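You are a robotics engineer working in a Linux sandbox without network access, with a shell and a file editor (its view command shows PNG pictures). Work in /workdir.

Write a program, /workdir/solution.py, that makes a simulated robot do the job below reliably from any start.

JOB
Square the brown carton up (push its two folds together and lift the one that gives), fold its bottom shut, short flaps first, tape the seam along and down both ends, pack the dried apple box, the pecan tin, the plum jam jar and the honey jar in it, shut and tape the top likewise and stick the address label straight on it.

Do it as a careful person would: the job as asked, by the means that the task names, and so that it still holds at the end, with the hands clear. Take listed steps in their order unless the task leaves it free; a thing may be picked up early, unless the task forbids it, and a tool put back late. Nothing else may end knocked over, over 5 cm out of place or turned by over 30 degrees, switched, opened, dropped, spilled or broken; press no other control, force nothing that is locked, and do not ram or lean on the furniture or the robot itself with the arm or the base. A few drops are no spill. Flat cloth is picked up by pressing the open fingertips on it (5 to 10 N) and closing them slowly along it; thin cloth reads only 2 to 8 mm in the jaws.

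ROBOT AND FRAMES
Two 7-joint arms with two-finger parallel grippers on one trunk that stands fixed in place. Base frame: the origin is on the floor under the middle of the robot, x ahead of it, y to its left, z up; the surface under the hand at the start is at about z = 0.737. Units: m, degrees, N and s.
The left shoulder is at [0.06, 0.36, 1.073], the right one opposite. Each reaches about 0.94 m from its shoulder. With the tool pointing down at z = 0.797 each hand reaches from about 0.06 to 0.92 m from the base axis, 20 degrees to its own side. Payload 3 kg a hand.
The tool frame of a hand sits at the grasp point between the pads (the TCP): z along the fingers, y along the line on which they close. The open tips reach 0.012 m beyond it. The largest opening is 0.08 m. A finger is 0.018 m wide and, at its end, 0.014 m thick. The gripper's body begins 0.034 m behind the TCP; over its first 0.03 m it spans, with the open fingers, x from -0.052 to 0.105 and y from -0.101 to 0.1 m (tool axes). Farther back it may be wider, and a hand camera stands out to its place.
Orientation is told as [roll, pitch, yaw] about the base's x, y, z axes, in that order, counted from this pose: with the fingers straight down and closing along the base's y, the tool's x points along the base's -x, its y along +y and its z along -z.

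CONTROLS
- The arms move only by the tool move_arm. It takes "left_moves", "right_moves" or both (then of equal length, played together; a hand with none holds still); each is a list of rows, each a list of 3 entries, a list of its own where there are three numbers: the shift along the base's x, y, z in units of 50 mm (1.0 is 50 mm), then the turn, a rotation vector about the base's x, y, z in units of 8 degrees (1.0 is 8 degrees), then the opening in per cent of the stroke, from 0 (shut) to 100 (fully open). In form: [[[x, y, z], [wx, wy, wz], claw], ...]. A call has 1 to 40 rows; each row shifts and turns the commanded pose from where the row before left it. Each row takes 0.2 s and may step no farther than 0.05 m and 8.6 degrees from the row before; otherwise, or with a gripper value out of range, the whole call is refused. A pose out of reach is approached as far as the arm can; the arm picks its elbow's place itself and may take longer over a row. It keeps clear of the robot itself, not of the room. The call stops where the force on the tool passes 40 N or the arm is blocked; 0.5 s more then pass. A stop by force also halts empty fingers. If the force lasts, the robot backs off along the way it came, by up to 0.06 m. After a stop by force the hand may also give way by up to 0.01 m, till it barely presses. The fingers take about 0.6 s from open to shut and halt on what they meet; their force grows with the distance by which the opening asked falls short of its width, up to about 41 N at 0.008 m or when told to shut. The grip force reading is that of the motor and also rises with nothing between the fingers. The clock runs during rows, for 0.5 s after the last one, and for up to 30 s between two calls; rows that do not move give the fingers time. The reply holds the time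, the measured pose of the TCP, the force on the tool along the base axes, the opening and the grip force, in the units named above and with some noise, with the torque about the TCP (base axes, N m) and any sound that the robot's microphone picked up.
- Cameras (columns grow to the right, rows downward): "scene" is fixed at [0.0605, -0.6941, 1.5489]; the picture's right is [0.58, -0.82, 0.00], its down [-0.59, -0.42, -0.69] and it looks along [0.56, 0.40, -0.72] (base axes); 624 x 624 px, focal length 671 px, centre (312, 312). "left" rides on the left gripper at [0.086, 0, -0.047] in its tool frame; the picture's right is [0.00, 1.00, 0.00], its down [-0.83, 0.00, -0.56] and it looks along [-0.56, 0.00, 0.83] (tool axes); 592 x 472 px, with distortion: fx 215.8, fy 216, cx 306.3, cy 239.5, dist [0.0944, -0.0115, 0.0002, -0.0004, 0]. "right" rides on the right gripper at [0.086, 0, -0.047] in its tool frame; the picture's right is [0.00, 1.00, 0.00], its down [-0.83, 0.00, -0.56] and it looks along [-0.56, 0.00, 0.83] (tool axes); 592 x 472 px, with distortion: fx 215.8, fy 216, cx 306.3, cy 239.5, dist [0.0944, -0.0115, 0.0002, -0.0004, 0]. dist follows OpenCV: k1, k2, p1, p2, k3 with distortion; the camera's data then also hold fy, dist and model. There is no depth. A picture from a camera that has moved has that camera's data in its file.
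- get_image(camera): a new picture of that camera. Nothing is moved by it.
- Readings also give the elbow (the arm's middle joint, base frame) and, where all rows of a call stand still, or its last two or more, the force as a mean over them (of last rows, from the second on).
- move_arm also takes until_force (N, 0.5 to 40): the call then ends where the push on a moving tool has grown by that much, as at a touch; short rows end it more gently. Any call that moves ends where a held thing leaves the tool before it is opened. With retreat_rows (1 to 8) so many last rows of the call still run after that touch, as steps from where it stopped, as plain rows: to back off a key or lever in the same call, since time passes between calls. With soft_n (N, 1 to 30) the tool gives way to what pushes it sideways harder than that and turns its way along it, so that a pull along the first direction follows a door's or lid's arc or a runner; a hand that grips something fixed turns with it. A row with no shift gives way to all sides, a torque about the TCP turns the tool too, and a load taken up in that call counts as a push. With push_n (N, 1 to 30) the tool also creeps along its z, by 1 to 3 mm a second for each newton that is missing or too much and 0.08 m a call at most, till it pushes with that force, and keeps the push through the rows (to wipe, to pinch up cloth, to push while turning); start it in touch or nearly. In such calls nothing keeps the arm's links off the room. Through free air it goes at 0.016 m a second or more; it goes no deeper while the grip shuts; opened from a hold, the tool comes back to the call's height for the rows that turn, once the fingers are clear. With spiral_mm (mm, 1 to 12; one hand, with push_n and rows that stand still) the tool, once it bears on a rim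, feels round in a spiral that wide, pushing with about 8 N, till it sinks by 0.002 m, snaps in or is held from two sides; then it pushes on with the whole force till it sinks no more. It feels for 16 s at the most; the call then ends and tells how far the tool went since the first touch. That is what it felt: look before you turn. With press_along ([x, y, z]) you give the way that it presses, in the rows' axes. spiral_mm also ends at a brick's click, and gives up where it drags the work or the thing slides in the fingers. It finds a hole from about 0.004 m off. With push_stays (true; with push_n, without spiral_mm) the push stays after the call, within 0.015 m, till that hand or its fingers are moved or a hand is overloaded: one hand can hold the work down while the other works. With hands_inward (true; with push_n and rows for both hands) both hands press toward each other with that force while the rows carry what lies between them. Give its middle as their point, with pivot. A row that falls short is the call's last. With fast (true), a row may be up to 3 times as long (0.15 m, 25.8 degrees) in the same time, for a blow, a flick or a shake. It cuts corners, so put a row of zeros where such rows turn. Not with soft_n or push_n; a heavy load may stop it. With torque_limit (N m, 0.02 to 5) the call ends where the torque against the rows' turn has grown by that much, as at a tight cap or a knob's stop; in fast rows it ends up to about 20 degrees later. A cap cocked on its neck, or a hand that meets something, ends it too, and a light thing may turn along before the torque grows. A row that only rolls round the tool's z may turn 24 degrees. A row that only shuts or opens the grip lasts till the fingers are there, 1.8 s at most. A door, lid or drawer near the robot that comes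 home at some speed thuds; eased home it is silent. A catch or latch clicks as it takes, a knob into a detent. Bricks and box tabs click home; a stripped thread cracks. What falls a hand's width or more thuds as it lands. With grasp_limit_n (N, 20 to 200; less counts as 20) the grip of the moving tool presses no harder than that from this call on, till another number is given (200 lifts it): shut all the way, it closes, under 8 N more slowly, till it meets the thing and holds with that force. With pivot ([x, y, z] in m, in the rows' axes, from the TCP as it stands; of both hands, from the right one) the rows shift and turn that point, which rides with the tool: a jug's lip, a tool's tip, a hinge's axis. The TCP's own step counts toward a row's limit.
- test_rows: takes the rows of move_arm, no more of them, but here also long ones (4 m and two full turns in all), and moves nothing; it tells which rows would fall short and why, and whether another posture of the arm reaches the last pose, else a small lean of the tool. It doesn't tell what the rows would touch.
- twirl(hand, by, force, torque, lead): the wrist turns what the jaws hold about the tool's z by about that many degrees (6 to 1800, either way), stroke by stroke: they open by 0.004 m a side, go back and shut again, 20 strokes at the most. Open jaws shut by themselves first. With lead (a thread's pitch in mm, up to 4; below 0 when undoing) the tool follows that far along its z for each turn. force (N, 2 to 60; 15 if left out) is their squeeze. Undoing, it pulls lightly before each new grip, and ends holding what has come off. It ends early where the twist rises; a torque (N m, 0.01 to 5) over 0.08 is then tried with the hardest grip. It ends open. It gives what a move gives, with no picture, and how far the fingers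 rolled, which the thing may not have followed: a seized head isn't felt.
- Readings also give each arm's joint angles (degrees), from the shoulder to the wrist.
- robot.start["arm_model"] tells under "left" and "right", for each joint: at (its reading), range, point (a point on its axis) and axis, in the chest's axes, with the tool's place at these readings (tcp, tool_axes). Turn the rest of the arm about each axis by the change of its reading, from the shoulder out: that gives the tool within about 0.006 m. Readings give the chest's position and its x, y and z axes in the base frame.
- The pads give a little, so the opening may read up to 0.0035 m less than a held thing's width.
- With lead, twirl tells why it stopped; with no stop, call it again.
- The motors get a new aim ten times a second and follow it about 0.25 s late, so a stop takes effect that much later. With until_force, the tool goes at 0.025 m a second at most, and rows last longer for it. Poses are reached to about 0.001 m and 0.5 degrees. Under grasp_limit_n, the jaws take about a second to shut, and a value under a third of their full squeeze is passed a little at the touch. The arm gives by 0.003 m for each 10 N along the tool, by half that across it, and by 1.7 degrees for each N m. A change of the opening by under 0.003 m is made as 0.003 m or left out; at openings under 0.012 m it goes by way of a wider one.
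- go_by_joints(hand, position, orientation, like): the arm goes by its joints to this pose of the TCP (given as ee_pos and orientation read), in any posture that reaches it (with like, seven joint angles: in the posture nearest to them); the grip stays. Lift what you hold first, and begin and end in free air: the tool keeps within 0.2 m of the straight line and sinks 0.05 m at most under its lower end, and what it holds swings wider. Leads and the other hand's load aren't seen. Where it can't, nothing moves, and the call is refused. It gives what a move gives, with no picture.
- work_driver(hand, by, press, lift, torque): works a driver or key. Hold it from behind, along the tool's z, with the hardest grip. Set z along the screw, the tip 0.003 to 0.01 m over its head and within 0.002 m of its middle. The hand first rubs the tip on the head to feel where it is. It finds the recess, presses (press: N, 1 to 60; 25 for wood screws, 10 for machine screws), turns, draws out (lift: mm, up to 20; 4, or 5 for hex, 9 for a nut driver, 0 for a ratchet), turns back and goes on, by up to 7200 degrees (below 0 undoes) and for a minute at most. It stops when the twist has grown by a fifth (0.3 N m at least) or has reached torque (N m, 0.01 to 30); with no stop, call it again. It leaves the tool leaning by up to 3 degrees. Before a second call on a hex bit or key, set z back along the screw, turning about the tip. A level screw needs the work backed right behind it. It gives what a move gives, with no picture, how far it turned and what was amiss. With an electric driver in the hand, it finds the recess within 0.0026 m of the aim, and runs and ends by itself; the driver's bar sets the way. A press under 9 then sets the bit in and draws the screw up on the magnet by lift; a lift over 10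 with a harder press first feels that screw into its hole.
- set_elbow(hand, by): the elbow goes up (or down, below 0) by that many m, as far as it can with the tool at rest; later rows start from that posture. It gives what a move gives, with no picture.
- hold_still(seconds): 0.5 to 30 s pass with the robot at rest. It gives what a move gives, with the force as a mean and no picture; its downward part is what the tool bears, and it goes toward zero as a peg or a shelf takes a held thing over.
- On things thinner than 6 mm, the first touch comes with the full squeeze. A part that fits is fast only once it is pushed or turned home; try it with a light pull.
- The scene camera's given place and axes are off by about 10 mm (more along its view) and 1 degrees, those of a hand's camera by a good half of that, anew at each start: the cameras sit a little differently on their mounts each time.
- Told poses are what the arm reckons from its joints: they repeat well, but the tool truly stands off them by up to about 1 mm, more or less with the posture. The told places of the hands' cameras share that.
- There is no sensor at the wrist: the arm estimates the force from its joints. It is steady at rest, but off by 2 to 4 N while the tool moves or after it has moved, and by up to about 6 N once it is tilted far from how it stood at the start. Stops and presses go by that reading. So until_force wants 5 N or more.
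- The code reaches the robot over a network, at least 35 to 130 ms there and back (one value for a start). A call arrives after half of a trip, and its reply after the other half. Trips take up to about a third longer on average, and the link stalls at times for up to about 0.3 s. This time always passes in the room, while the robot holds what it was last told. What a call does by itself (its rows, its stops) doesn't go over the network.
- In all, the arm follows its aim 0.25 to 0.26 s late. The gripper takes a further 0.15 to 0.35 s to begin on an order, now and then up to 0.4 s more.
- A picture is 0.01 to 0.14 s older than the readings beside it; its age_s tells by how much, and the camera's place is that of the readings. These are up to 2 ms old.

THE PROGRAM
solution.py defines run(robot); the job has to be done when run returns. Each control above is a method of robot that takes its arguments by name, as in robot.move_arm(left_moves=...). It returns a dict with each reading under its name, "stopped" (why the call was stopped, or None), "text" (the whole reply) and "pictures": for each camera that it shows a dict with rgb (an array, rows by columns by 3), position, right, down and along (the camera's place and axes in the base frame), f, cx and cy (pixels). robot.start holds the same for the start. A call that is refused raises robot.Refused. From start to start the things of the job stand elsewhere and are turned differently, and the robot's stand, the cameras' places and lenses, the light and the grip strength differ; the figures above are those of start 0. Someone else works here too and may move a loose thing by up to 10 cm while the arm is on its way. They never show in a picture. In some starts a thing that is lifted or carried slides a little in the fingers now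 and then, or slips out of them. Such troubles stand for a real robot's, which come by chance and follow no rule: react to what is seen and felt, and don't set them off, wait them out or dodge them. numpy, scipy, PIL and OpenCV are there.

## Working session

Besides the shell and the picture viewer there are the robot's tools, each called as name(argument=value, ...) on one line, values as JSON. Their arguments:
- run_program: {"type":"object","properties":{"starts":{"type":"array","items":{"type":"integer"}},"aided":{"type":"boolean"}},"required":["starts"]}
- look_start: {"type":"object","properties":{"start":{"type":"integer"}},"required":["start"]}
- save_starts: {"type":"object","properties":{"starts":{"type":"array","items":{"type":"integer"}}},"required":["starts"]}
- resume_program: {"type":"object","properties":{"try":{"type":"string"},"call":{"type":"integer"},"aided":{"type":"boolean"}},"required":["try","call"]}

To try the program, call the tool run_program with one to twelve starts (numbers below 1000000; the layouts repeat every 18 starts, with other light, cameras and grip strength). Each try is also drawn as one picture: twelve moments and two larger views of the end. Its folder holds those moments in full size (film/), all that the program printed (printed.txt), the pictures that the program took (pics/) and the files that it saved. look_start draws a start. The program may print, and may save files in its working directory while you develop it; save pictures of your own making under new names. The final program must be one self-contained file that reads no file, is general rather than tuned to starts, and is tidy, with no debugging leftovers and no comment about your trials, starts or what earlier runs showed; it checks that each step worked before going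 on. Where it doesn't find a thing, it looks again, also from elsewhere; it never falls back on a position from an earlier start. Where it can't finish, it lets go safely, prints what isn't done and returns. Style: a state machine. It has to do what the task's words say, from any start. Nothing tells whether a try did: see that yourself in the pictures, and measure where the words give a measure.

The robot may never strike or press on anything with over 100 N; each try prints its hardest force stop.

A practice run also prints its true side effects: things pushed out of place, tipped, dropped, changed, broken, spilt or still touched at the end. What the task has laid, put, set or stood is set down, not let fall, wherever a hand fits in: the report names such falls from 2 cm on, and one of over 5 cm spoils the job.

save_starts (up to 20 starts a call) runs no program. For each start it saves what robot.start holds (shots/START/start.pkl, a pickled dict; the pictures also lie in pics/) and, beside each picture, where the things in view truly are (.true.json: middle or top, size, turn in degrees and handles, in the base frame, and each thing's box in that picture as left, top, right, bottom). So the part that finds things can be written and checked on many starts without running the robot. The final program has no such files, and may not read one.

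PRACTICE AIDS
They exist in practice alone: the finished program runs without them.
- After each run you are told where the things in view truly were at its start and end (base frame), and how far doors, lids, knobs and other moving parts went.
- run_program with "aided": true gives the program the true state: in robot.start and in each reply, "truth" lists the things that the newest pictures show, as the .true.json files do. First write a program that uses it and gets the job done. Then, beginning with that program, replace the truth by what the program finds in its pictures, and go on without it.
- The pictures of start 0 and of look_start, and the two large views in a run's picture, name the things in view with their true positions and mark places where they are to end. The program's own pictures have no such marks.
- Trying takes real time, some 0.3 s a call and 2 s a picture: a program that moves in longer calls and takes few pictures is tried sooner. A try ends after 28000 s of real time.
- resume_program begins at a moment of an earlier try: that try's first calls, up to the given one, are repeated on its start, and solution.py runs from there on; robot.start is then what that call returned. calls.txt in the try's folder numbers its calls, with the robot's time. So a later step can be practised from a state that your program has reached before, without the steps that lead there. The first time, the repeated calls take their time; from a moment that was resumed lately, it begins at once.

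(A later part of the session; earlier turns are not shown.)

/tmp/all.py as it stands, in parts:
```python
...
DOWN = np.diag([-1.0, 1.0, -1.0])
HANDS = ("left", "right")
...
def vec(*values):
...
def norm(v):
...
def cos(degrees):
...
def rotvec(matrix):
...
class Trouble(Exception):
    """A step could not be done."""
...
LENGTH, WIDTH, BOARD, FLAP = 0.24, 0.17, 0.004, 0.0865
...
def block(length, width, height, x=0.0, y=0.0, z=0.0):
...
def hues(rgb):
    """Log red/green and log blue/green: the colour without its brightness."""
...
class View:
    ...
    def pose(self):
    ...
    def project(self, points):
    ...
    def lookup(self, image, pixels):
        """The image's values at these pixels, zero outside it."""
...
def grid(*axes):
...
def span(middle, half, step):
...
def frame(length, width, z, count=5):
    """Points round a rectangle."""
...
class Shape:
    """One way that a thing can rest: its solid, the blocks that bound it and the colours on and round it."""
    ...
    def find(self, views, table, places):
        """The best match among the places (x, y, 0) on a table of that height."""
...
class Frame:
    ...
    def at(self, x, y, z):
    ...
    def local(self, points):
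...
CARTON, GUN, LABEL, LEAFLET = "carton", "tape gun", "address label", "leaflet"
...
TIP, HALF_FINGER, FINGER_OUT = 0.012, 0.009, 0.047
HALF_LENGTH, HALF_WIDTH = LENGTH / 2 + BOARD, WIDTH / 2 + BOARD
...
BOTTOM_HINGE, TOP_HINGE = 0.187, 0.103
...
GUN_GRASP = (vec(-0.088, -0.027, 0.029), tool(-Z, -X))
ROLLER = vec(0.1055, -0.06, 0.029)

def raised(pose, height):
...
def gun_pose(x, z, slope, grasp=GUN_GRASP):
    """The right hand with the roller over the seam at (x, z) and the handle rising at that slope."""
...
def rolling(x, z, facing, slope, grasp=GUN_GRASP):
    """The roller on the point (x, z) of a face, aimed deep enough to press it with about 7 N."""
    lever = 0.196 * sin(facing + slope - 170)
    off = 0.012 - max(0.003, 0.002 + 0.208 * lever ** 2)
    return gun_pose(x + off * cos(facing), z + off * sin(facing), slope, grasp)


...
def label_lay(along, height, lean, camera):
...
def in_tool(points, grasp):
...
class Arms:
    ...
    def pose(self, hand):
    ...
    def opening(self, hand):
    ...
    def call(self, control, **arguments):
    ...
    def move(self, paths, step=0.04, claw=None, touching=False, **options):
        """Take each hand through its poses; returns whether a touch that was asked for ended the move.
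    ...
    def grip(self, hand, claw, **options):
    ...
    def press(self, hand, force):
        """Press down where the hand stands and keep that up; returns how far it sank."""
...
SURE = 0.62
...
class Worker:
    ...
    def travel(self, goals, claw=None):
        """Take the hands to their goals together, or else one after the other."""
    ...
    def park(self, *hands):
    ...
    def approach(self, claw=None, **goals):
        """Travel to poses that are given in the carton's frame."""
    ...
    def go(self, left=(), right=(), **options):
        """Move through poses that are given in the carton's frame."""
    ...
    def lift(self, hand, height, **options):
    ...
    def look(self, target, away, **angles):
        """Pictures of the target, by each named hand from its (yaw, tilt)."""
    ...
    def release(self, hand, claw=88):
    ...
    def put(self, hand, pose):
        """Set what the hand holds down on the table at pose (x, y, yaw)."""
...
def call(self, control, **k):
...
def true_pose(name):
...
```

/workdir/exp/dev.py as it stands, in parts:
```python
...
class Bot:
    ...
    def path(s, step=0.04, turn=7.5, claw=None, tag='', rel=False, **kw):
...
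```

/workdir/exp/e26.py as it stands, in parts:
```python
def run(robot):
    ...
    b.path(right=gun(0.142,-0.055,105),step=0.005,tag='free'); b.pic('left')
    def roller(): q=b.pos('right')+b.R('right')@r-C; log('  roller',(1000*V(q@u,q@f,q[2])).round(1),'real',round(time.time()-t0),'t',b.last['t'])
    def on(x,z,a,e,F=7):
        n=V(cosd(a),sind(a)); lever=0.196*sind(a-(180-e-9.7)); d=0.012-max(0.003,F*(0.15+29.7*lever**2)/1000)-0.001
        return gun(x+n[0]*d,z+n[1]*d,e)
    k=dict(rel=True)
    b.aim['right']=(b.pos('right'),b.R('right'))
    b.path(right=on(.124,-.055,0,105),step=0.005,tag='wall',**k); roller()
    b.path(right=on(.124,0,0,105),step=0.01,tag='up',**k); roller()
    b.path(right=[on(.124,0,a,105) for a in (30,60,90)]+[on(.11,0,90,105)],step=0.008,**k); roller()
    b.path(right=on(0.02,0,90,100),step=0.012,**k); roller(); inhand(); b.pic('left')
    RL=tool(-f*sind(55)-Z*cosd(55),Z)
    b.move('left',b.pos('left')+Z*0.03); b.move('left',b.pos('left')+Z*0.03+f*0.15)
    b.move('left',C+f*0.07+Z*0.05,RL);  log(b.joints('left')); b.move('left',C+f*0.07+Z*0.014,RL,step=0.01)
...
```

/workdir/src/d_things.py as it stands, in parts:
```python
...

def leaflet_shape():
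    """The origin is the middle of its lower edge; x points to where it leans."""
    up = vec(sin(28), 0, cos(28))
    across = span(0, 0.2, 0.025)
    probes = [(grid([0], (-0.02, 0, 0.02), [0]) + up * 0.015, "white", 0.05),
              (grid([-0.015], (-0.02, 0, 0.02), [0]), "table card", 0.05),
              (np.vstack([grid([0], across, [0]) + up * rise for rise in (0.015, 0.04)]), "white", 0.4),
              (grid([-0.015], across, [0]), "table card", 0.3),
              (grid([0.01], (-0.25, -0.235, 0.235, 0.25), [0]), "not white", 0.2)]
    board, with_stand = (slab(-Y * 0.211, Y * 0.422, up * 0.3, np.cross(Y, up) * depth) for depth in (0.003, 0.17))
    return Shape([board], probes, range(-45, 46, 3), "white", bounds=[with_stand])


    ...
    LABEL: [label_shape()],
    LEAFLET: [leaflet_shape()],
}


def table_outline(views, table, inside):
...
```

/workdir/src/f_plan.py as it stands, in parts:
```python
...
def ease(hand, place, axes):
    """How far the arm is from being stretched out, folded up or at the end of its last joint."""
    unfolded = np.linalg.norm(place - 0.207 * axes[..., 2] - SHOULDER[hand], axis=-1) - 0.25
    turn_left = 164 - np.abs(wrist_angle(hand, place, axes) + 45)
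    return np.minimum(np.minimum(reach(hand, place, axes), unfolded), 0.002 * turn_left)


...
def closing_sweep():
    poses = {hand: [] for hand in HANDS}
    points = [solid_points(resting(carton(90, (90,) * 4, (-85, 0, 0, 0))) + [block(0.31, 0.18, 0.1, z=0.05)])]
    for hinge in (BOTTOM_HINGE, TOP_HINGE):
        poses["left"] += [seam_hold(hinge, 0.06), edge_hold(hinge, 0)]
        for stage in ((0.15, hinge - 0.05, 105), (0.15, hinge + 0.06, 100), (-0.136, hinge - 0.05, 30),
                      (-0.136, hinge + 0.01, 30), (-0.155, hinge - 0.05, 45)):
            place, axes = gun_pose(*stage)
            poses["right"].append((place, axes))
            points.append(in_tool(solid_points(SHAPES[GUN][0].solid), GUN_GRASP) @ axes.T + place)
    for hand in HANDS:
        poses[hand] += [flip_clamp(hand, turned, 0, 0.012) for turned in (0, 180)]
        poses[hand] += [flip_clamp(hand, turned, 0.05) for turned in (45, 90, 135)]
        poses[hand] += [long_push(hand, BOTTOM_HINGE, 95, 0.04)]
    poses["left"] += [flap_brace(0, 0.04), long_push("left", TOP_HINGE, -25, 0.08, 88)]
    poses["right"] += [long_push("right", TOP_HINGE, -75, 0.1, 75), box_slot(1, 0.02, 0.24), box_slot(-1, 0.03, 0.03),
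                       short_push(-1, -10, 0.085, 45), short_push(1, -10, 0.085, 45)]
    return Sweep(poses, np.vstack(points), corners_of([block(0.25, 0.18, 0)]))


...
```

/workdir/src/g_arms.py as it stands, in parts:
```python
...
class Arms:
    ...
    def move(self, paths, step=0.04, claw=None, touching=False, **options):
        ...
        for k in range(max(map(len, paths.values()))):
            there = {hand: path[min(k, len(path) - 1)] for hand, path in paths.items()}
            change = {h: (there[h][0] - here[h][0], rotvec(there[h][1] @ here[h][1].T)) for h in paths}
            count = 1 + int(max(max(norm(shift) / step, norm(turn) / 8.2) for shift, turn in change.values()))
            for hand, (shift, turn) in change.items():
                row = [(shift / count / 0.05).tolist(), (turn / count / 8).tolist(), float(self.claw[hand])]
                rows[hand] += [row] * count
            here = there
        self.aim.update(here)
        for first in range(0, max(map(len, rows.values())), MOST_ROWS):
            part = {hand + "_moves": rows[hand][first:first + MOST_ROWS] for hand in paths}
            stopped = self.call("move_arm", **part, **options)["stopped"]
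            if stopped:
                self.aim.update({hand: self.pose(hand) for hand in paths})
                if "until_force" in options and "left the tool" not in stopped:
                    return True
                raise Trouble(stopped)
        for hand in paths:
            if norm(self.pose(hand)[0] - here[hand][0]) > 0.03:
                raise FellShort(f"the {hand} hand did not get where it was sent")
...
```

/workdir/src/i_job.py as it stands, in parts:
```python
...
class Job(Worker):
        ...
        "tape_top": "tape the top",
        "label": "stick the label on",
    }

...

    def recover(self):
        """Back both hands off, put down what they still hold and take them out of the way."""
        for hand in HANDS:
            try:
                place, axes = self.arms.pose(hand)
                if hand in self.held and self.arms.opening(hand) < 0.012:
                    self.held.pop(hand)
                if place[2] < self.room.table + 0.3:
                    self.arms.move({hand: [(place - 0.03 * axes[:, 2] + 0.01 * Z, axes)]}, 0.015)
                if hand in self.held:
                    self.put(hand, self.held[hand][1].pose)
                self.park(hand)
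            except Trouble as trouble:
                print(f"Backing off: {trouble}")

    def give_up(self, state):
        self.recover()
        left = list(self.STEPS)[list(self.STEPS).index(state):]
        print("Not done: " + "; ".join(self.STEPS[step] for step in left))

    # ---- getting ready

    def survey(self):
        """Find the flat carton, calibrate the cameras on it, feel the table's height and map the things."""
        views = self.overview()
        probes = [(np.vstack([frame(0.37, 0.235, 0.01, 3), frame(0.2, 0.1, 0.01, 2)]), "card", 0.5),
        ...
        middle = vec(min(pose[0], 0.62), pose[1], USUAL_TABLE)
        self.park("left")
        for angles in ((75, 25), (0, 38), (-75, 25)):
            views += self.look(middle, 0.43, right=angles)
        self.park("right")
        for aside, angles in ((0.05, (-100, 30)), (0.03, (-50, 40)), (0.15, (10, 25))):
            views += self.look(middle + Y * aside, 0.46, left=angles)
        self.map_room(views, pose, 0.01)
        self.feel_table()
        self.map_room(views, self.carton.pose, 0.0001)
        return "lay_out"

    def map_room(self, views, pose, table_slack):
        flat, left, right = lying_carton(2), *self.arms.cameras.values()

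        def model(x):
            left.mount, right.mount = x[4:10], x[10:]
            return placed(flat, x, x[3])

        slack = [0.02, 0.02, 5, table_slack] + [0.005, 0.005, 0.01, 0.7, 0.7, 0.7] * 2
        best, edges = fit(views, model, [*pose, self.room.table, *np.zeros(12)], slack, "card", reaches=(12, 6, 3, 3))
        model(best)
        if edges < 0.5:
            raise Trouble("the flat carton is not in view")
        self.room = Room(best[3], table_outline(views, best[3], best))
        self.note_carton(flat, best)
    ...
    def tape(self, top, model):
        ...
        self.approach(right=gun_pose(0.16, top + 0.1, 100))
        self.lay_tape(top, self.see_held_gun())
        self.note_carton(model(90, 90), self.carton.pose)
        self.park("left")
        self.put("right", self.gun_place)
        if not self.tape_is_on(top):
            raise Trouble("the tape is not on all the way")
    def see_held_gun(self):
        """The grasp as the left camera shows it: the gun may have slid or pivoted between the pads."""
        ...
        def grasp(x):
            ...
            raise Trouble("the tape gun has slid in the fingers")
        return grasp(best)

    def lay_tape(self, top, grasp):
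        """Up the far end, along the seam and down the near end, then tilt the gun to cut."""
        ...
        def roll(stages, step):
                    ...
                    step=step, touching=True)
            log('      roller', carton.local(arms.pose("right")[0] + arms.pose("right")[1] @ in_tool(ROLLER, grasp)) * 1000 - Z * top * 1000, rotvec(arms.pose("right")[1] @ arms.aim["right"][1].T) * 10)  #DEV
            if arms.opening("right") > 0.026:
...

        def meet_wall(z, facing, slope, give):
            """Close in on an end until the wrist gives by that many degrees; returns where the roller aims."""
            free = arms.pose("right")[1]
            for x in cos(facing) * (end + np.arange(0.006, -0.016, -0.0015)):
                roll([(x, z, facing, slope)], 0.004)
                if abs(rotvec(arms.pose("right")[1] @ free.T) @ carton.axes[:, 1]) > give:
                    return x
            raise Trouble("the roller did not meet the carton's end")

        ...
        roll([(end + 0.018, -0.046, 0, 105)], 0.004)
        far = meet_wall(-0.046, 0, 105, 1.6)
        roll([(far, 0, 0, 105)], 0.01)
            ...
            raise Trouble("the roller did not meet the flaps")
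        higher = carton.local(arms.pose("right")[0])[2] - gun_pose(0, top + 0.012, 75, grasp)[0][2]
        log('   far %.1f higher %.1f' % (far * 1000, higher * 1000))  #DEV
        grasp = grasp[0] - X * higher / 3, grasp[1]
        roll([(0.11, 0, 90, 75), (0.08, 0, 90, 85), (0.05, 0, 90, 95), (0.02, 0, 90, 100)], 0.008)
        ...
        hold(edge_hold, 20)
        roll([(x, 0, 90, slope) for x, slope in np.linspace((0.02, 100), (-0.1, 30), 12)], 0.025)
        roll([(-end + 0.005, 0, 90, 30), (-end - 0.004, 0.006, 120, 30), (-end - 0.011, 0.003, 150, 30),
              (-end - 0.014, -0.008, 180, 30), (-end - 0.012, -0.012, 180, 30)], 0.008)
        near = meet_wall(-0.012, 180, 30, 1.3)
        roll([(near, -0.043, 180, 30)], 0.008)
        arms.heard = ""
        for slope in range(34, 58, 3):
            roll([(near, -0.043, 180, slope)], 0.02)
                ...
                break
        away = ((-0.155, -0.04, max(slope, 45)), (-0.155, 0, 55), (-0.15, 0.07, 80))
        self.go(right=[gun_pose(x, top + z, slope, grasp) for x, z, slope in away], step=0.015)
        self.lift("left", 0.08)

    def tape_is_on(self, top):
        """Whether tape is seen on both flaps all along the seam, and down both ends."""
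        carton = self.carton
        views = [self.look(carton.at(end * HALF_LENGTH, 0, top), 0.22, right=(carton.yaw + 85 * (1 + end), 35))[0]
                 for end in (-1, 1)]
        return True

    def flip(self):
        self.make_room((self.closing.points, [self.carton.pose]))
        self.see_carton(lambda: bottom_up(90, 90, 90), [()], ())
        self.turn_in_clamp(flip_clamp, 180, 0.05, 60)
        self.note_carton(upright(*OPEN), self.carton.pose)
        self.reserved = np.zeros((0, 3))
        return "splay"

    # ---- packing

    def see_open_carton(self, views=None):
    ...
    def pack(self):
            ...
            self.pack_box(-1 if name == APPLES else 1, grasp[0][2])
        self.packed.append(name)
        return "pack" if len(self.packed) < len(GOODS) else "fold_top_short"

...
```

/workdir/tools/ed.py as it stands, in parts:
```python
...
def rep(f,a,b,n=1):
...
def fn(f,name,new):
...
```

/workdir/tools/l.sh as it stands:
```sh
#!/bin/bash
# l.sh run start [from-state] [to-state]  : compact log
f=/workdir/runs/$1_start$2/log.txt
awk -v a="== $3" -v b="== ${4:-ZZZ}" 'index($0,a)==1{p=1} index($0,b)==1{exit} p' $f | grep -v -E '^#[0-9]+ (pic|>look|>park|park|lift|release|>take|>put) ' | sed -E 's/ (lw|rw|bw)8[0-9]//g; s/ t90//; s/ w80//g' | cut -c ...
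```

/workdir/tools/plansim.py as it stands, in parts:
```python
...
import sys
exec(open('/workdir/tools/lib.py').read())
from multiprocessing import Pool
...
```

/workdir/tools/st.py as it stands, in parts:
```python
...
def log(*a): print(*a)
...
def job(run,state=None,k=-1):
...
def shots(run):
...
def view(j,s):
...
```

resume_program(try="051_start3", call=136, aided=true)

```text
start 3: the program ran to its end; ended at 395 s after 48 calls; force stops 0; side effects: pp carton back bottom is still touched; pp gun is still touched; picture: runs/057_start3/film.png
truly, at the start (base frame, m): brown carton middle [0.637, -0.069, 0.748], turned -83.0 degrees; dried apple box middle [0.531, 0.323, 0.764], turned 49.0 degrees; brown carton inside top [0.593, -0.075, 0.835], turned -83.0 degrees; pecan tin middle [0.662, 0.188, 0.762], turned 19.0 degrees; plum jam jar middle [0.628, 0.27, 0.775], turned 92.0 degrees; honey jar middle [0.555, 0.163, 0.775], turned 120.0 degrees; address label middle [0.788, 0.193, 0.822], turned -109.0 degrees; brown carton back bottom flap middle [0.565, -0.25, 0.758], turned to 0.0 degrees (shut 90.0, open 0.0); brown carton front bottom flap middle [0.544, -0.081, 0.748], turned to 0.0 degrees (shut 90.0, open 0.0); brown carton left bottom flap middle [0.543, -0.046, 0.755], turned to 0.0 degrees (shut 90.0, open 0.0); brown carton back wall middle [0.658, -0.238, 0.758], turned to 178.0 degrees (shut 90.0, open 0.0); brown carton left wall middle [0.633, -0.035, 0.755], turned to 2.0 degrees (shut 90.0, open 0.0); brown carton back top flap middle [0.752, -0.226, 0.758], turned to 0.0 degrees (shut 90.0, open 0.0); brown carton front top flap middle [0.73, -0.058, 0.748], turned to 0.0 degrees (shut 90.0, open 0.0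); brown carton left top flap middle [0.722, -0.023, 0.755], turned to 0.0 degrees (shut 90.0, open 0.0); label feeder middle [0.812, 0.184, 0.784], turned -109.0 degrees
truly, at the end (base frame, m): brown carton middle [0.61, -0.267, 0.883], turned -6.0 degrees; dried apple box middle [0.531, 0.323, 0.764], turned 49.0 degrees; brown carton inside top [0.619, -0.181, 0.928], turned -6.0 degrees; pecan tin middle [0.737, 0.361, 0.762], turned -26.0 degrees; plum jam jar middle [0.628, 0.27, 0.775], turned 92.0 degrees; honey jar middle [0.521, 0.159, 0.775], turned 119.0 degrees; address label middle [0.788, 0.193, 0.822], turned -109.0 degrees; brown carton back bottom flap middle [0.63, -0.138, 0.933], turned to 90.3 degrees (shut 90.0, open 0.0); brown carton back wall middle [0.634, -0.095, 0.883], turned to 92.3 degrees (shut 90.0, open 0.0); red tape gun middle [0.419, -0.16, 1.062], turned -6.0 degrees; brown carton right bottom flap middle [0.701, -0.187, 0.93], turned to 90.0 degrees (shut 90.0, open 0.0); brown carton left bottom flap middle [0.544, -0.175, 0.93], turned to 90.0 degrees (shut 90.0, open 0.0); brown carton front bottom flap middle [0.615, -0.224, 0.934], turned to 90.3 degrees (shut 90.0, open 0.0); brown carton left wall middle [0.501, -0.169, 0.883], turned to 87.7 degrees (shut 90.0, open 0.0); brown carton right wall middle [0.743, -0.193, 0.883], turned to 87.7 degrees (shut 90.0, open 0.0); brown carton back top flap middle [0.634, -0.096, 0.789], turned to 0.8 degrees (shut 90.0, open 0.0)
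truly, parts that move: brown carton back bottom flap turns from 90 (shut) to 0 (open) degrees: 0 at the start, 0 to 90.3 on the way, 90.3 at the end; brown carton front bottom flap turns from 90 (shut) to 0 (open) degrees: 0 at the start, 0 to 90.3 on the way, 90.3 at the end; brown carton left bottom flap turns from 90 (shut) to 0 (open) degrees: 0 at the start, 0 to 90 on the way, 90 at the end; brown carton back wall turns from 90 (shut) to 0 (open) degrees: 178 at the start, 92.3 to 178 on the way, 92.3 at the end; brown carton left wall turns from 90 (shut) to 0 (open) degrees: 2 at the start, 2 to 87.7 on the way, 87.7 at the end; brown carton back top flap turns from 90 (shut) to 0 (open) degrees: 0 at the start, 0 to 1.7 on the way, 0.8 at the end; brown carton front top flap turns from 90 (shut) to 0 (open) degrees: 0 at the start, 0 to 0.1 on the way, 0.1 at the end; brown carton left top flap turns from 90 (shut) to 0 (open) degrees: 0 at the start, 0 to 0 on the way, -0 at the end
```

```bash
cd /workdir && W=150 tools/l.sh 057 3 tape_bottom | sed -n '8,$p' | sed -E 's/ c[0-9]+,-[0-9]+,[0-9]+ y-?[0-9]+//' | tr '\n' '~' | sed 's/~      roller/ /g' | tr '~' '\n'; python3 tools/sh.py 057_start3 2 1 -2 -1
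```

```text
#148 >approach R 847,-204,1219 F-1,-3,-7 w22 M0.3,-0.2,0.5 bbf53 fbf53 
   held gun [-1.7  0.   0.3] 0.59 true [ 1.3 -0.8  0.9]
#151 >approach L 572,-174,1021 F-1,-1,-2 bbf53 fbf53 
#152 hold L 570,-174,956 F-0,0,6 w79 e4 bbf83 fbf83 
#153 hold L 570,-177,949 F-2,1,25 w79 e7 
#154 lay_tape R 856,-204,1070 F0,-1,-6 w22 M0.2,-0.3,0.4 
#155 lay_tape R 847,-203,1069 F0,-3,-6 w22 M0.4,-0.4,0.7   [145.5  -0.1 -46.4] [-0.8  0.1 -0.4]
#156 lay_tape R 836,-203,1070 F3,-2,-8 w22 M0.4,-0.8,0.6   [137.4  -0.8 -47. ] [-2.1 -9.9 -2.4]
#157 lay_tape R 835,-202,1070 F5,-3,-8 w22 M0.5,-1.0,0.6 !! heard: rip  [137.5  -0.7 -47.6] [ -2.1 -13.9  -2.4]
#158 lay_tape R 833,-202,1070 F7,-2,-8 w22 M0.5,-1.2,0.5   [137.3  -0.5 -47.7] [ -2.8 -17.8  -3.4]
#159 lay_tape R 833,-203,1116 F5,-4,-7 w22 M0.3,-0.8,0.6 !! heard: rip  [135.3  -1.9  -1.1] [ -2.4 -12.8  -2.4]
#160 lay_tape R 723,-190,1146 F0,-2,-7 w22 M0.4,-0.1,0.5 !! heard: rip  [121.   -0.1  13.5] [-0.5  1.1 -1.4]
#161 lay_tape R 722,-190,1144 F-0,-2,-4 w22 M0.3,-0.3,0.3 e11 !! stopped in row 7 (right hand): the force on the tool changed by as 
   far 127.0 higher -0.8
#162 lay_tape R 707,-188,1133 F1,-2,-1 w22 M0.5,0.3,0.6 !! heard: rip, rip  [18.1  0.1 11.7] [ 0.3  7.  -0.5]
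#163 lay_tape L 570,-172,970 F0,-0,-2 e17 
#164 lay_tape L 586,-26,1006 F0,-2,-1 
#165 >approach L 628,-110,1020 F-1,-1,-2 
#166 hold L 628,-110,950 F0,-2,-1 
#167 hold L 629,-109,950 F1,-2,20 
#168 lay_tape R 369,-153,1068 F1,-3,1 w22 M0.3,-1.3,0.6 !! heard: rip, rip, rip  [-96.8   0.3  10.7] [ -1.4 -15.9   0.3]
#169 lay_tape R 337,-150,1074 F-0,-3,-8 w22 M0.3,0.1,0.4 e27 !! right hand out of reach, approached as far as the arm can: row 6 (ro
    joints 16,-35,-13,174,94,78,-20  [-133.6    0.8   11.3] [-0.3  5.1  1.8]
#170 lay_tape R 343,-151,1075 F0,-3,-9 w22 M0.5,0.1,0.5 e27   [-127.7    0.    11.5] [-0.3  5.1  0.8]
#171 lay_tape R 345,-151,1075 F0,-3,-8 w22 M0.4,0.2,0.6 e27   [-125.8    0.2   11.7] [-0.3  5.1  0.8]
#172 lay_tape R 346,-151,1074 F1,-2,-7 w22 M0.4,0.2,0.6 e27   [-124.3    0.3   11.4] [-0.3  5.1  0.8]
#173 lay_tape R 348,-151,1075 F2,-2,-7 w22 M0.3,0.1,0.7 e27   [-123.1   -0.1   11.9] [-0.3  5.1  0.8]
#174 lay_tape R 349,-152,1074 F0,-2,-5 w22 M0.1,0.0,0.6 e27   [-121.2   -0.1   11.6] [-0.4  4.1  0.8]
#175 lay_tape R 351,-152,1075 F-1,-3,-7 w22 M0.4,-0.0,0.5 e27   [-119.7    0.    11.8] [-0.3  5.1  0.8]
#176 lay_tape R 352,-152,1075 F-1,-3,-8 w22 M0.3,0.0,0.4 e27   [-118.    -0.    11.9] [-0.4  4.1  0.8]
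#177 lay_tape R 354,-152,1075 F0,-2,-7 w22 M0.3,-0.1,0.6 e27   [-116.6   -0.4   12.2] [-0.5  3.1  0.8]
#178 lay_tape R 355,-152,1075 F-0,-4,-6 w22 M0.2,0.0,0.5 e27   [-115.3   -0.    11.8] [-0.3  5.1  0.8]
#179 lay_tape R 357,-152,1075 F0,-3,-5 w22 M0.1,-0.1,0.5 e27   [-113.3    0.1   12.1] [-0.5  3.1  0.8]
#180 lay_tape R 358,-153,1075 F1,-4,-5 w22 M0.1,-0.0,0.7 e27   [-111.9   -0.2   11.9] [-0.4  4.1  0.8]
#181 lay_tape R 360,-152,1075 F0,-4,-6 w22 M0.1,0.0,0.7 e27   [-110.2    0.1   11.8] [-0.4  4.1  0.8]
#182 lay_tape R 361,-153,1074 F0,-3,-5 w22 M0.1,0.0,0.6 e27   [-108.8   -0.3   11.9] [-0.5  3.1  0.8]
#183 lay_tape R 363,-153,1075 F0,-4,-6 w22 M0.3,0.1,0.6 e27   [-107.3   -0.5   11.7] [-0.3  5.1  0.8]
#184 lay_tape R 364,-154,1075 F-0,-4,-6 w22 M0.3,0.1,0.5 e27   [-106.3   -0.5   12.2] [-0.4  4.1  0.8]
TROUBLE tape_bottom the roller did not meet the carton's end
END tape_bottom t395 real138
```

View /workdir/view/m.png

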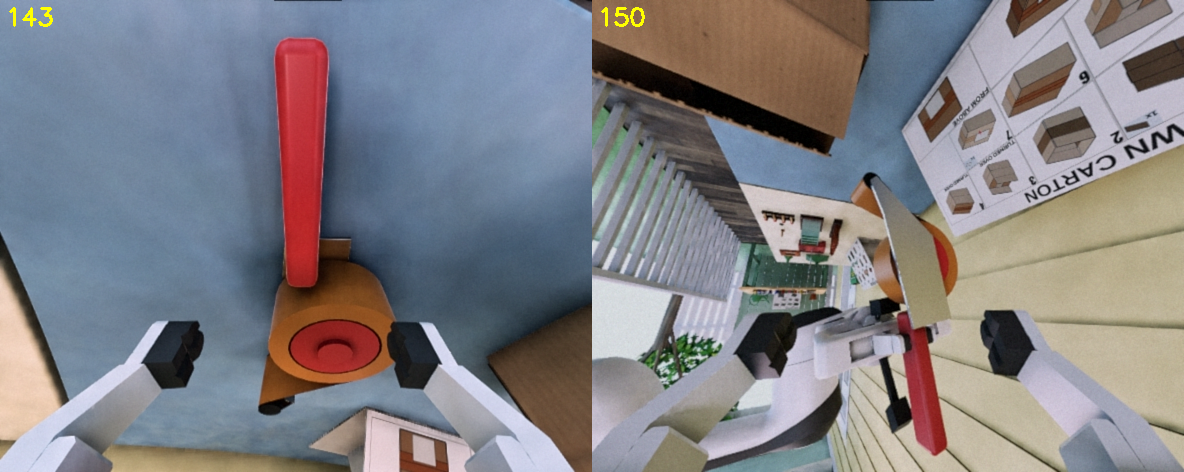

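```bash
cd /workdir && cat > /tmp/p.py <<'E'
import sys; sys.path.insert(0,'/workdir/tools')
from ed import *
rep('i','(-0.1, 30), 12)','(-0.1, 40), 11)')
rep('i','''        roll([(-end + 0.005, 0, 90, 30), (-end - 0.004, 0.006, 120, 30), (-end - 0.011, 0.003, 150, 30),
              (-end - 0.014, -0.008, 180, 30), (-end - 0.012, -0.012, 180, 30)], 0.008)
        near = meet_wall(-0.012, 180, 30, 1.3)
        roll([(near, -0.043, 180, 30)], 0.008)
''','''        roll([(-end + 0.005, 0, 90, 40), (-end - 0.004, 0.005, 120, 40), (-end - 0.01, 0.002, 150, 38),
              (-end - 0.013, -0.012, 180, 35)], 0.008)
        near = meet_wall(-0.012, 180, 35, 1.3)
        roll([(near, -0.043, 180, 33)], 0.008)
''')
rep('i','range(34, 58, 3)','range(39, 58, 3)')
rep('i','meet_wall(-0.046, 0, 105, 1.6)','meet_wall(-0.046, 0, 105, 1.7)')
rep('f','axis=-1) - 0.25','axis=-1) - 0.252')
rep('f','''(-0.136, hinge - 0.05, 30),
                      (-0.136, hinge + 0.01, 30), (-0.155, hinge - 0.05, 45)):''','''(-0.136, hinge - 0.045, 33),
                      (-0.143, hinge, 35), (-0.155, hinge - 0.04, 45)):''')
rep('g','''            stopped = self.call("move_arm", **part, **options)["stopped"]
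''','''            stopped = self.call("move_arm", **part, **options)["stopped"]
            if "out of reach" in self.reading["text"]:
                allowed = 0.01
''')
rep('g','''        self.aim.update(here)
''','''        self.aim.update(here)
        allowed = 0.03
''')
rep('g','here[hand][0]) > 0.03:','here[hand][0]) > allowed:')
E
python3 /tmp/p.py; tools/build.sh dev MAXT=0 STOP=flip from=051_start3:tape_bottom
```

```text
resume 051_start3 call 136
```

resume_program(try="051_start3", call=136, aided=true)

```text
start 3: the program ran to its end; ended at 426 s after 57 calls; force stops 0; side effects: none; picture: runs/058_start3/film.png
truly, at the start (base frame, m): brown carton middle [0.637, -0.069, 0.748], turned -83.0 degrees; dried apple box middle [0.531, 0.323, 0.764], turned 49.0 degrees; brown carton inside top [0.593, -0.075, 0.835], turned -83.0 degrees; pecan tin middle [0.662, 0.188, 0.762], turned 19.0 degrees; plum jam jar middle [0.628, 0.27, 0.775], turned 92.0 degrees; honey jar middle [0.555, 0.163, 0.775], turned 120.0 degrees; address label middle [0.788, 0.193, 0.822], turned -109.0 degrees; brown carton back bottom flap middle [0.565, -0.25, 0.758], turned to 0.0 degrees (shut 90.0, open 0.0); brown carton front bottom flap middle [0.544, -0.081, 0.748], turned to 0.0 degrees (shut 90.0, open 0.0); brown carton left bottom flap middle [0.543, -0.046, 0.755], turned to 0.0 degrees (shut 90.0, open 0.0); brown carton back wall middle [0.658, -0.238, 0.758], turned to 178.0 degrees (shut 90.0, open 0.0); brown carton left wall middle [0.633, -0.035, 0.755], turned to 2.0 degrees (shut 90.0, open 0.0); brown carton back top flap middle [0.752, -0.226, 0.758], turned to 0.0 degrees (shut 90.0, open 0.0); brown carton front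 top flap middle [0.73, -0.058, 0.748], turned to 0.0 degrees (shut 90.0, open 0.0); brown carton left top flap middle [0.722, -0.023, 0.755], turned to 0.0 degrees (shut 90.0, open 0.0); label feeder middle [0.812, 0.184, 0.784], turned -109.0 degrees
truly, at the end (base frame, m): brown carton middle [0.61, -0.267, 0.883], turned -6.0 degrees; dried apple box middle [0.531, 0.323, 0.764], turned 49.0 degrees; brown carton inside top [0.619, -0.18, 0.928], turned -6.0 degrees; pecan tin middle [0.737, 0.361, 0.762], turned -26.0 degrees; plum jam jar middle [0.628, 0.27, 0.775], turned 92.0 degrees; honey jar middle [0.521, 0.159, 0.775], turned 119.0 degrees; address label middle [0.788, 0.193, 0.822], turned -109.0 degrees; brown carton right bottom flap middle [0.701, -0.187, 0.93], turned to 90.0 degrees (shut 90.0, open 0.0); brown carton right wall middle [0.744, -0.193, 0.883], turned to 87.7 degrees (shut 90.0, open 0.0); brown carton back bottom flap middle [0.63, -0.137, 0.934], turned to 90.3 degrees (shut 90.0, open 0.0); brown carton front bottom flap middle [0.615, -0.224, 0.934], turned to 90.2 degrees (shut 90.0, open 0.0); brown carton back wall middle [0.634, -0.095, 0.883], turned to 92.3 degrees (shut 90.0, open 0.0); brown carton left bottom flap middle [0.544, -0.174, 0.93], turned to 90.1 degrees (shut 90.0, open 0.0); brown carton right top flap middle [0.744, -0.193, 0.793], turned to 0.0 degrees (shut 90.0, open 0.0); brown carton front top flap middle [0.611, -0.266, 0.789], turned to 0.8 degrees (shut 90.0, open 0.0); brown carton back top flap middle [0.634, -0.095, 0.789], turned to 1.1 degrees (shut 90.0, open 0.0)
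truly, parts that move: brown carton back bottom flap turns from 90 (shut) to 0 (open) degrees: 0 at the start, 0 to 90.3 on the way, 90.3 at the end; brown carton front bottom flap turns from 90 (shut) to 0 (open) degrees: 0 at the start, 0 to 90.3 on the way, 90.2 at the end; brown carton left bottom flap turns from 90 (shut) to 0 (open) degrees: 0 at the start, 0 to 90.2 on the way, 90.1 at the end; brown carton back wall turns from 90 (shut) to 0 (open) degrees: 178 at the start, 92.3 to 178 on the way, 92.3 at the end; brown carton left wall turns from 90 (shut) to 0 (open) degrees: 2 at the start, 2 to 87.7 on the way, 87.7 at the end; brown carton back top flap turns from 90 (shut) to 0 (open) degrees: 0 at the start, 0 to 1.7 on the way, 1.1 at the end; brown carton front top flap turns from 90 (shut) to 0 (open) degrees: 0 at the start, 0 to 0.8 on the way, 0.8 at the end; brown carton left top flap turns from 90 (shut) to 0 (open) degrees: 0 at the start, 0 to 0 on the way, -0 at the end
```

```bash
cd /workdir && W=150 tools/l.sh 058 3 tape_bottom | sed -n '14,$p' | sed -E 's/ c[0-9]+,-[0-9]+,[0-9]+ y-?[0-9]+//' | tr '\n' '~' | sed 's/~      roller/ /g' | tr '~' '\n' | grep -v ' L '; python3 tools/sh.py 058_start3 2 1 -2 -1
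```

```text
#155 lay_tape R 847,-204,1068 F0,-4,-7 w22 M0.4,-0.5,0.5   [145.8  -0.2 -45.9] [-1.1 -0.9  0. ]
#156 lay_tape R 836,-204,1069 F2,-0,-7 w22 M0.3,-0.8,0.4 !! heard: rip  [137.5  -1.  -47.1] [-1.6 -9.9 -2. ]
#157 lay_tape R 834,-203,1068 F5,-2,-7 w22 M0.3,-0.9,0.6   [137.2  -0.8 -47.8] [ -2.4 -13.8  -2. ]
#158 lay_tape R 833,-203,1069 F6,-3,-7 w22 M0.3,-1.0,0.6   [137.3  -0.8 -47.6] [ -3.6 -16.8  -2.9]
#159 lay_tape R 832,-204,1069 F6,-3,-6 w22 M0.1,-1.2,0.5   [136.4  -1.1 -47.6] [ -2.9 -18.8  -3. ]
#160 lay_tape R 832,-204,1115 F4,-4,-6 w22 M0.2,-0.8,0.4 !! heard: rip  [134.5  -1.7  -1. ] [ -3.1 -12.8  -1.9]
#161 lay_tape R 722,-192,1145 F1,-2,-7 w22 M0.5,-0.1,0.5 !! heard: rip  [119.9  -0.9  13.5] [-1.1  1.2  0.2]
#162 lay_tape R 722,-191,1142 F0,-3,-5 w22 M0.3,-0.2,0.6 e11 !! stopped in row 8 (right hand): the force on the tool changed by as m
   far 125.5 higher -1.0
#163 lay_tape R 706,-190,1131 F3,-3,-1 w22 M0.7,-0.0,0.8 !! heard: rip  [18.9 -0.1 11.4] [ 0.  5. -1.]
#169 lay_tape R 395,-158,1092 F1,-4,-2 w22 M0.4,-1.0,0.4 !! heard: rip, rip, rip  [-95.6  -1.   10.8] [ -1.3 -16.   -0.8]
#170 lay_tape R 340,-152,1060 F2,-1,-8 w22 M0.4,0.2,0.6 !! heard: rip  [-143.2   -0.3  -13.9] [ 1.4  2.9 -1.3]
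#171 lay_tape R 347,-153,1061 F2,-2,-6 w22 M0.3,0.2,0.7   [-136.1   -0.7  -13.3] [ 1.4  2.9 -2.3]
#172 lay_tape R 349,-153,1060 F-1,-2,-6 w22 M0.3,0.2,0.4   [-134.4   -0.6  -14. ] [ 1.4  2.9 -2.3]
#173 lay_tape R 349,-153,1060 F-1,-2,-8 w22 M0.5,0.1,0.3   [-134.1   -0.5  -14.5] [ 1.6  4.9 -2.3]
#174 lay_tape R 351,-153,1061 F-4,-2,-8 w22 M0.6,0.4,0.3   [-134.1   -0.3  -15.4] [ 2.2  9.8 -2.3]
#175 lay_tape R 352,-153,1060 F-5,-4,-8 w22 M0.6,0.6,0.4 !! heard: rip  [-133.6   -0.5  -16.7] [ 2.5 12.8 -1.3]
#176 lay_tape R 353,-153,1061 F-6,-4,-7 w22 M0.5,0.7,0.3   [-133.1   -0.5  -16.4] [ 2.6 13.8 -2.3]
#177 lay_tape R 354,-153,1061 F-5,-3,-6 w22 M0.4,0.8,0.6   [-132.    -0.1  -16.5] [ 2.8 15.8 -1.3]
#178 lay_tape R 356,-153,1060 F-7,-2,-6 w22 M0.5,0.9,0.5 !! heard: rip  [-130.8   -0.2  -17.7] [ 3.  17.8 -1.3]
#179 lay_tape R 351,-152,1024 F-6,-2,-7 w22 M0.5,0.9,0.4 !! heard: rip  [-129.6   -0.2  -47.5] [ 2.4 12.8 -3.3]
#180 lay_tape R 366,-154,1039 F-4,-2,-7 w22 M0.5,0.7,0.5   [-129.6   -0.8  -47.5] [-1.1 14.2 -0.2]
#181 lay_tape R 375,-156,1045 F-4,-2,-8 w22 M0.6,0.9,0.6   [-129.3   -0.4  -47.8] [ 1.4 14.9  0.9]
#182 lay_tape R 383,-156,1052 F-2,-2,-5 w22 M0.4,0.9,0.6 !! heard: snap  [-129.2    0.1  -47. ] [ 3.5 13.7 -1.3]
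#183 lay_tape R 472,-165,1203 F-0,-3,-8 w22 M0.5,-0.0,0.3 
#187 put R 632,-551,776 F-1,-2,-3 w22 
#189 put R 633,-550,846 F2,-2,-0 w48 
== flip @193 t426 real151
END flip t426 real151
```

View /workdir/view/m.png

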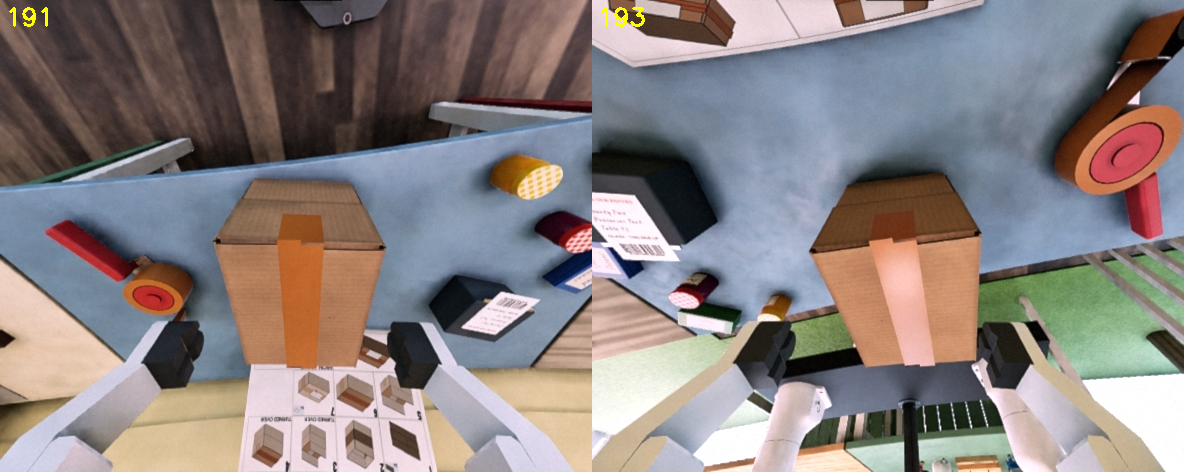

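```bash
cd /workdir && cat > /tmp/p.py <<'E'
import sys; sys.path.insert(0,'/workdir/tools')
from ed import *
rep('i','''        def meet_wall(z, facing, slope, give):
            """Close in on an end until the wrist gives by that many degrees; returns where the roller aims."""
            free = arms.pose("right")[1]
            for x in cos(facing) * (end + np.arange(0.006, -0.016, -0.0015)):
                roll([(x, z, facing, slope)], 0.004)
                if abs(rotvec(arms.pose("right")[1] @ free.T) @ carton.axes[:, 1]) > give:
                    return x
''','''        def roller():
            place, axes = arms.pose("right")
            return carton.local(place + axes @ in_tool(ROLLER, grasp))

        def meet_wall(z, facing, slope):
            """Close in on an end until the wrist gives; returns where its wall is."""
            free = arms.pose("right")[1]
            for x in cos(facing) * (end + np.arange(0.009, -0.012, -0.0025)):
                roll([(x, z, facing, slope)], 0.004)
                if abs(rotvec(arms.pose("right")[1] @ free.T) @ carton.axes[:, 1]) > 0.55:
                    return roller()[0] - cos(facing) * (ROLLER_RADIUS + 0.0012)
''')
rep('i','0, 105, 1.7)','0, 105)'); rep('i','180, 35, 1.3)','180, 35)')
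rep('i','''        higher = carton.local(arms.pose("right")[0])[2] - gun_pose(0, top + 0.012, 75, grasp)[0][2]
''','''        higher = roller()[2] + 0.001 - ROLLER_RADIUS - top
''')
rep('i','X * higher / 3','X * higher * 0.7')
rep('i','''        roll([(near, -0.043, 180, 33)], 0.008)
''','''        log('   near %.1f' % (near * 1000))  #DEV
        roll([(near, -0.043, 180, 33)], 0.008)
''')
rep('i','''carton.local(arms.pose("right")[0] + arms.pose("right")[1] @ in_tool(ROLLER, grasp)) * 1000''','roller() * 1000')
rep('e','ROLLER = vec(0.1055, -0.06, 0.029)','ROLLER, ROLLER_RADIUS = vec(0.1055, -0.06, 0.029), 0.012')
rep('e','off = 0.012 - max(0.003,','off = ROLLER_RADIUS - max(0.0038,')
fn('i','tape_is_on','''
    def tape_is_on(self, top):
        """Whether tape stands out from the card on both flaps all along the seam, and down both ends."""
        carton, ends = self.carton, (-HALF_LENGTH, HALF_LENGTH)
        views = [self.look(carton.at(x, 0, top), 0.22, right=(carton.yaw + yaw, 35))[0] for x, yaw in zip(ends, (0, 170))]

        def contrast(view, points):
            beside = points + np.sign(points) * Y * 0.045
            hue = hues(cv2.blur(view.rgb, (3, 3)))
            on, off = (view.project(carton.origin + p @ carton.axes.T) for p in (points, beside))
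            return np.hypot(*(view.lookup(hue[..., k], on) - view.lookup(hue[..., k], off) for k in (0, 1)))

        seam = np.maximum(*(contrast(view, grid(span(0, 0.1, 0.02), (-0.011, 0.011), [top])) for view in views))
        tabs = [contrast(view, grid([x], (-0.008, 0.008), top - vec(0.022, 0.028, 0.034))) for view, x in zip(views, ends)]
        log('   tape', np.sort(seam)[:4] * 100, [np.sort(t)[[0, 3]] * 100 for t in tabs])  #DEV
        return min(np.percentile(part, 15) for part in (seam, *tabs)) > 0.13
''')
E
python3 /tmp/p.py; cd /tmp; cat > t4.py <<'E'
exec(open('/workdir/tools/st.py').read())
j=job('058_start3','flip'); S=shots('058_start3')
vs=[view(j,S[n]) for n in (191,193)]
for dy in (0,):
    it=iter(vs); j.look=lambda *a,**k:[next(it)]
    print(j.tape_is_on(BOTTOM_HINGE+.002))
c=j.carton
for v,x in zip(vs,(-.124,.124)):
    h=hues(cv2.blur(v.rgb,(3,3)))
    for z in np.arange(0,.09,.006):
        P=v.project(np.array([c.at(x,y,.189-z) for y in (0,.055,-.055)])); H=np.stack([v.lookup(h[...,k],P) for k in (0,1)],1); print('%.0f:%.0f/%.0f'%(z*1000,100*norm(H[0]-H[1]),100*norm(H[2]-H[1])),end=' ')
    print()
E
python3 t4.py
```

```text
   tape [44.6 46.1 46.5 47.5] [array([68.4, 70.2], dtype=float32), array([31.3, 32.2], dtype=float32)]
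True
0:54/3 6:73/0 12:74/3 18:68/3 24:67/2 30:67/1 36:68/2 42:66/3 48:65/3 54:59/3 60:10/4 66:2/4 72:1/2 78:0/2 84:2/4 
0:15/16 6:11/17 12:33/6 18:31/1 24:30/4 30:30/2 36:30/2 42:27/1 48:27/3 54:27/1 60:24/3 66:6/1 72:1/1 78:1/0 84:2/2 
```

```bash
cd /workdir && cat > /tmp/p.py <<'E'
import sys; sys.path.insert(0,'/workdir/tools')
from ed import *
fn('i','recover','''
    def recover(self):
        """Back both hands off, put down what they still hold and take them out of the way."""
        for action, hand in itertools.product((self.back_off, self.clear_away), HANDS):
            try:
                action(hand)
            except Trouble as trouble:
                print(f"Backing off: {trouble}")

    def back_off(self, hand):
        place, axes = self.arms.pose(hand)
        if hand not in self.held and self.arms.claw[hand] == 0:
            self.arms.grip(hand, 40, grasp_limit_n=200)
        if place[2] < self.room.table + 0.25:
            self.arms.move({hand: [(place - 0.03 * axes[:, 2] + 0.01 * Z, axes)]}, 0.015)

    def clear_away(self, hand):
        if hand in self.held:
            self.arms.grip(hand, 0)
            if self.arms.opening(hand) > 0.015:
                self.put(hand, self.held[hand][1].pose)
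            else:
                self.release(hand)
        self.park(hand)
''')
rep('i','''        away = ((-0.155, -0.04, max(slope, 45)), (-0.155, 0, 55), (-0.15, 0.07, 80))
        self.go(right=[gun_pose(x, top + z, slope, grasp) for x, z, slope in away], step=0.015)
        self.lift("left", 0.08)
''','''
    def roller(self):
        """Where the held gun's roller is, in the carton's frame."""
        place, axes = self.arms.pose("right")
        return self.carton.local(place + axes @ in_tool(ROLLER, self.held["right"][2]))

    def withdraw_gun(self, top):
        """Take the gun off the carton, and only then the hand that holds the carton down."""
        (x, _, z), grasp = self.roller(), self.held["right"][2]
        clear = np.sign(x) * 0.155 if z < top + 0.005 else x
        place, axes = self.arms.pose("right")
        self.arms.move({"right": [(place + self.carton.axes @ vec(np.clip(clear - x, -0.012, 0.02), 0, 0.004), axes)]}, 0.015)
        slopes = (55, 80) if x < 0 else (100, 100)
        self.go(right=[gun_pose(clear, max(z, top + rise), slope, grasp) for rise, slope in zip((0.02, 0.07), slopes)],
                step=0.015)
        self.lift("left", 0.08)
''')
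rep('i','''        def roller():
            place, axes = arms.pose("right")
            return carton.local(place + axes @ in_tool(ROLLER, grasp))

''','')
rep('i',' roller()[',' self.roller()[',0); rep('i',' roller() *',' self.roller() *')
rep('i','''        self.lay_tape(top, self.see_held_gun())
''','''        grasp = self.see_held_gun()
        try:
            self.lay_tape(top, grasp)
        finally:
            self.withdraw_gun(top)
''')
rep('i','''        grasp = grasp[0] - X * higher * 0.7, grasp[1]
''','''        grasp[0][0] -= 0.7 * higher
''')
rep('i','''        return grasp(best)
''','''        return self.held["right"][2]
''')
# label check
rep('i','''        self.park("left")
        for along in (0, 0.023, 0.046, -0.023, -0.046):
            pose = label_lay(along, TIP + 0.003, 0, -X)
            self.approach(right=raised(pose, 0.022), claw=35)
            self.go(right=[pose], step=0.012)
            self.arms.press("right", 10)
            self.lift("right", 0.03)
        return "done"
''','''        self.park("left")
        self.see_laid_label()
        return "press_label"

    def see_laid_label(self):
        middle = self.carton.at(0, 0.04, TOP_HINGE + BOARD / 2)
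        views = self.look(middle, 0.24, right=(self.carton.yaw, 15))
        found = LAID_LABEL.find(views, middle[2], grid(span(middle[0], 0.08, 0.01), span(middle[1], 0.08, 0.01), [0]))
        log('   label', self.carton.local(found.origin) * 1000, '%.1f trust %.2f' % (found.yaw - self.carton.yaw, found.trust), true_pose(LABEL) is not None and (found.pose - true_pose(LABEL)) * (1000, 1000, 1))  #DEV
        if found.trust < SURE:
            raise Trouble("the label is not on the carton")
        return found

    def press_label(self):
        label = self.see_laid_label()
        for along in (0, 0.023, 0.046, -0.023, -0.046):
            pose, = label((vec(along, 0, TIP + 0.003), DOWN))
            self.travel({"right": raised(pose, 0.022)}, claw=35)
            self.arms.move({"right": [pose]}, 0.012)
            self.arms.press("right", 10)
            self.lift("right", 0.03)
        self.see_laid_label()
        return "done"
''')
rep('i','''        "label": "stick the label on",
''','''        "label": "lay the label on",
        "press_label": "press the label down",
''')
rep('d','''def leaflet_shape():''','''def laid_label_shape():
    probes = [(frame(0.104, 0.068, 0), "white", 0.5), (frame(0.14, 0.1, 0), "not white", 0.5)]
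    return Shape([block(0.115, 0.077, 0.001)], probes, range(-90, 90, 6), "white", "not white")


def leaflet_shape():''')
rep('d','''    LEAFLET: [leaflet_shape()],
}
''','''    LEAFLET: [leaflet_shape()],
}
LAID_LABEL = laid_label_shape()
''')
rep('i','''        self.packed.append(name)
''','''        self.look(self.carton.origin, 0.3, right=(self.carton.yaw - 90, 5))
        self.packed.append(name)
''')
E
python3 /tmp/p.py; tools/build.sh dev MAXT=2
```

```text
(no output)
```

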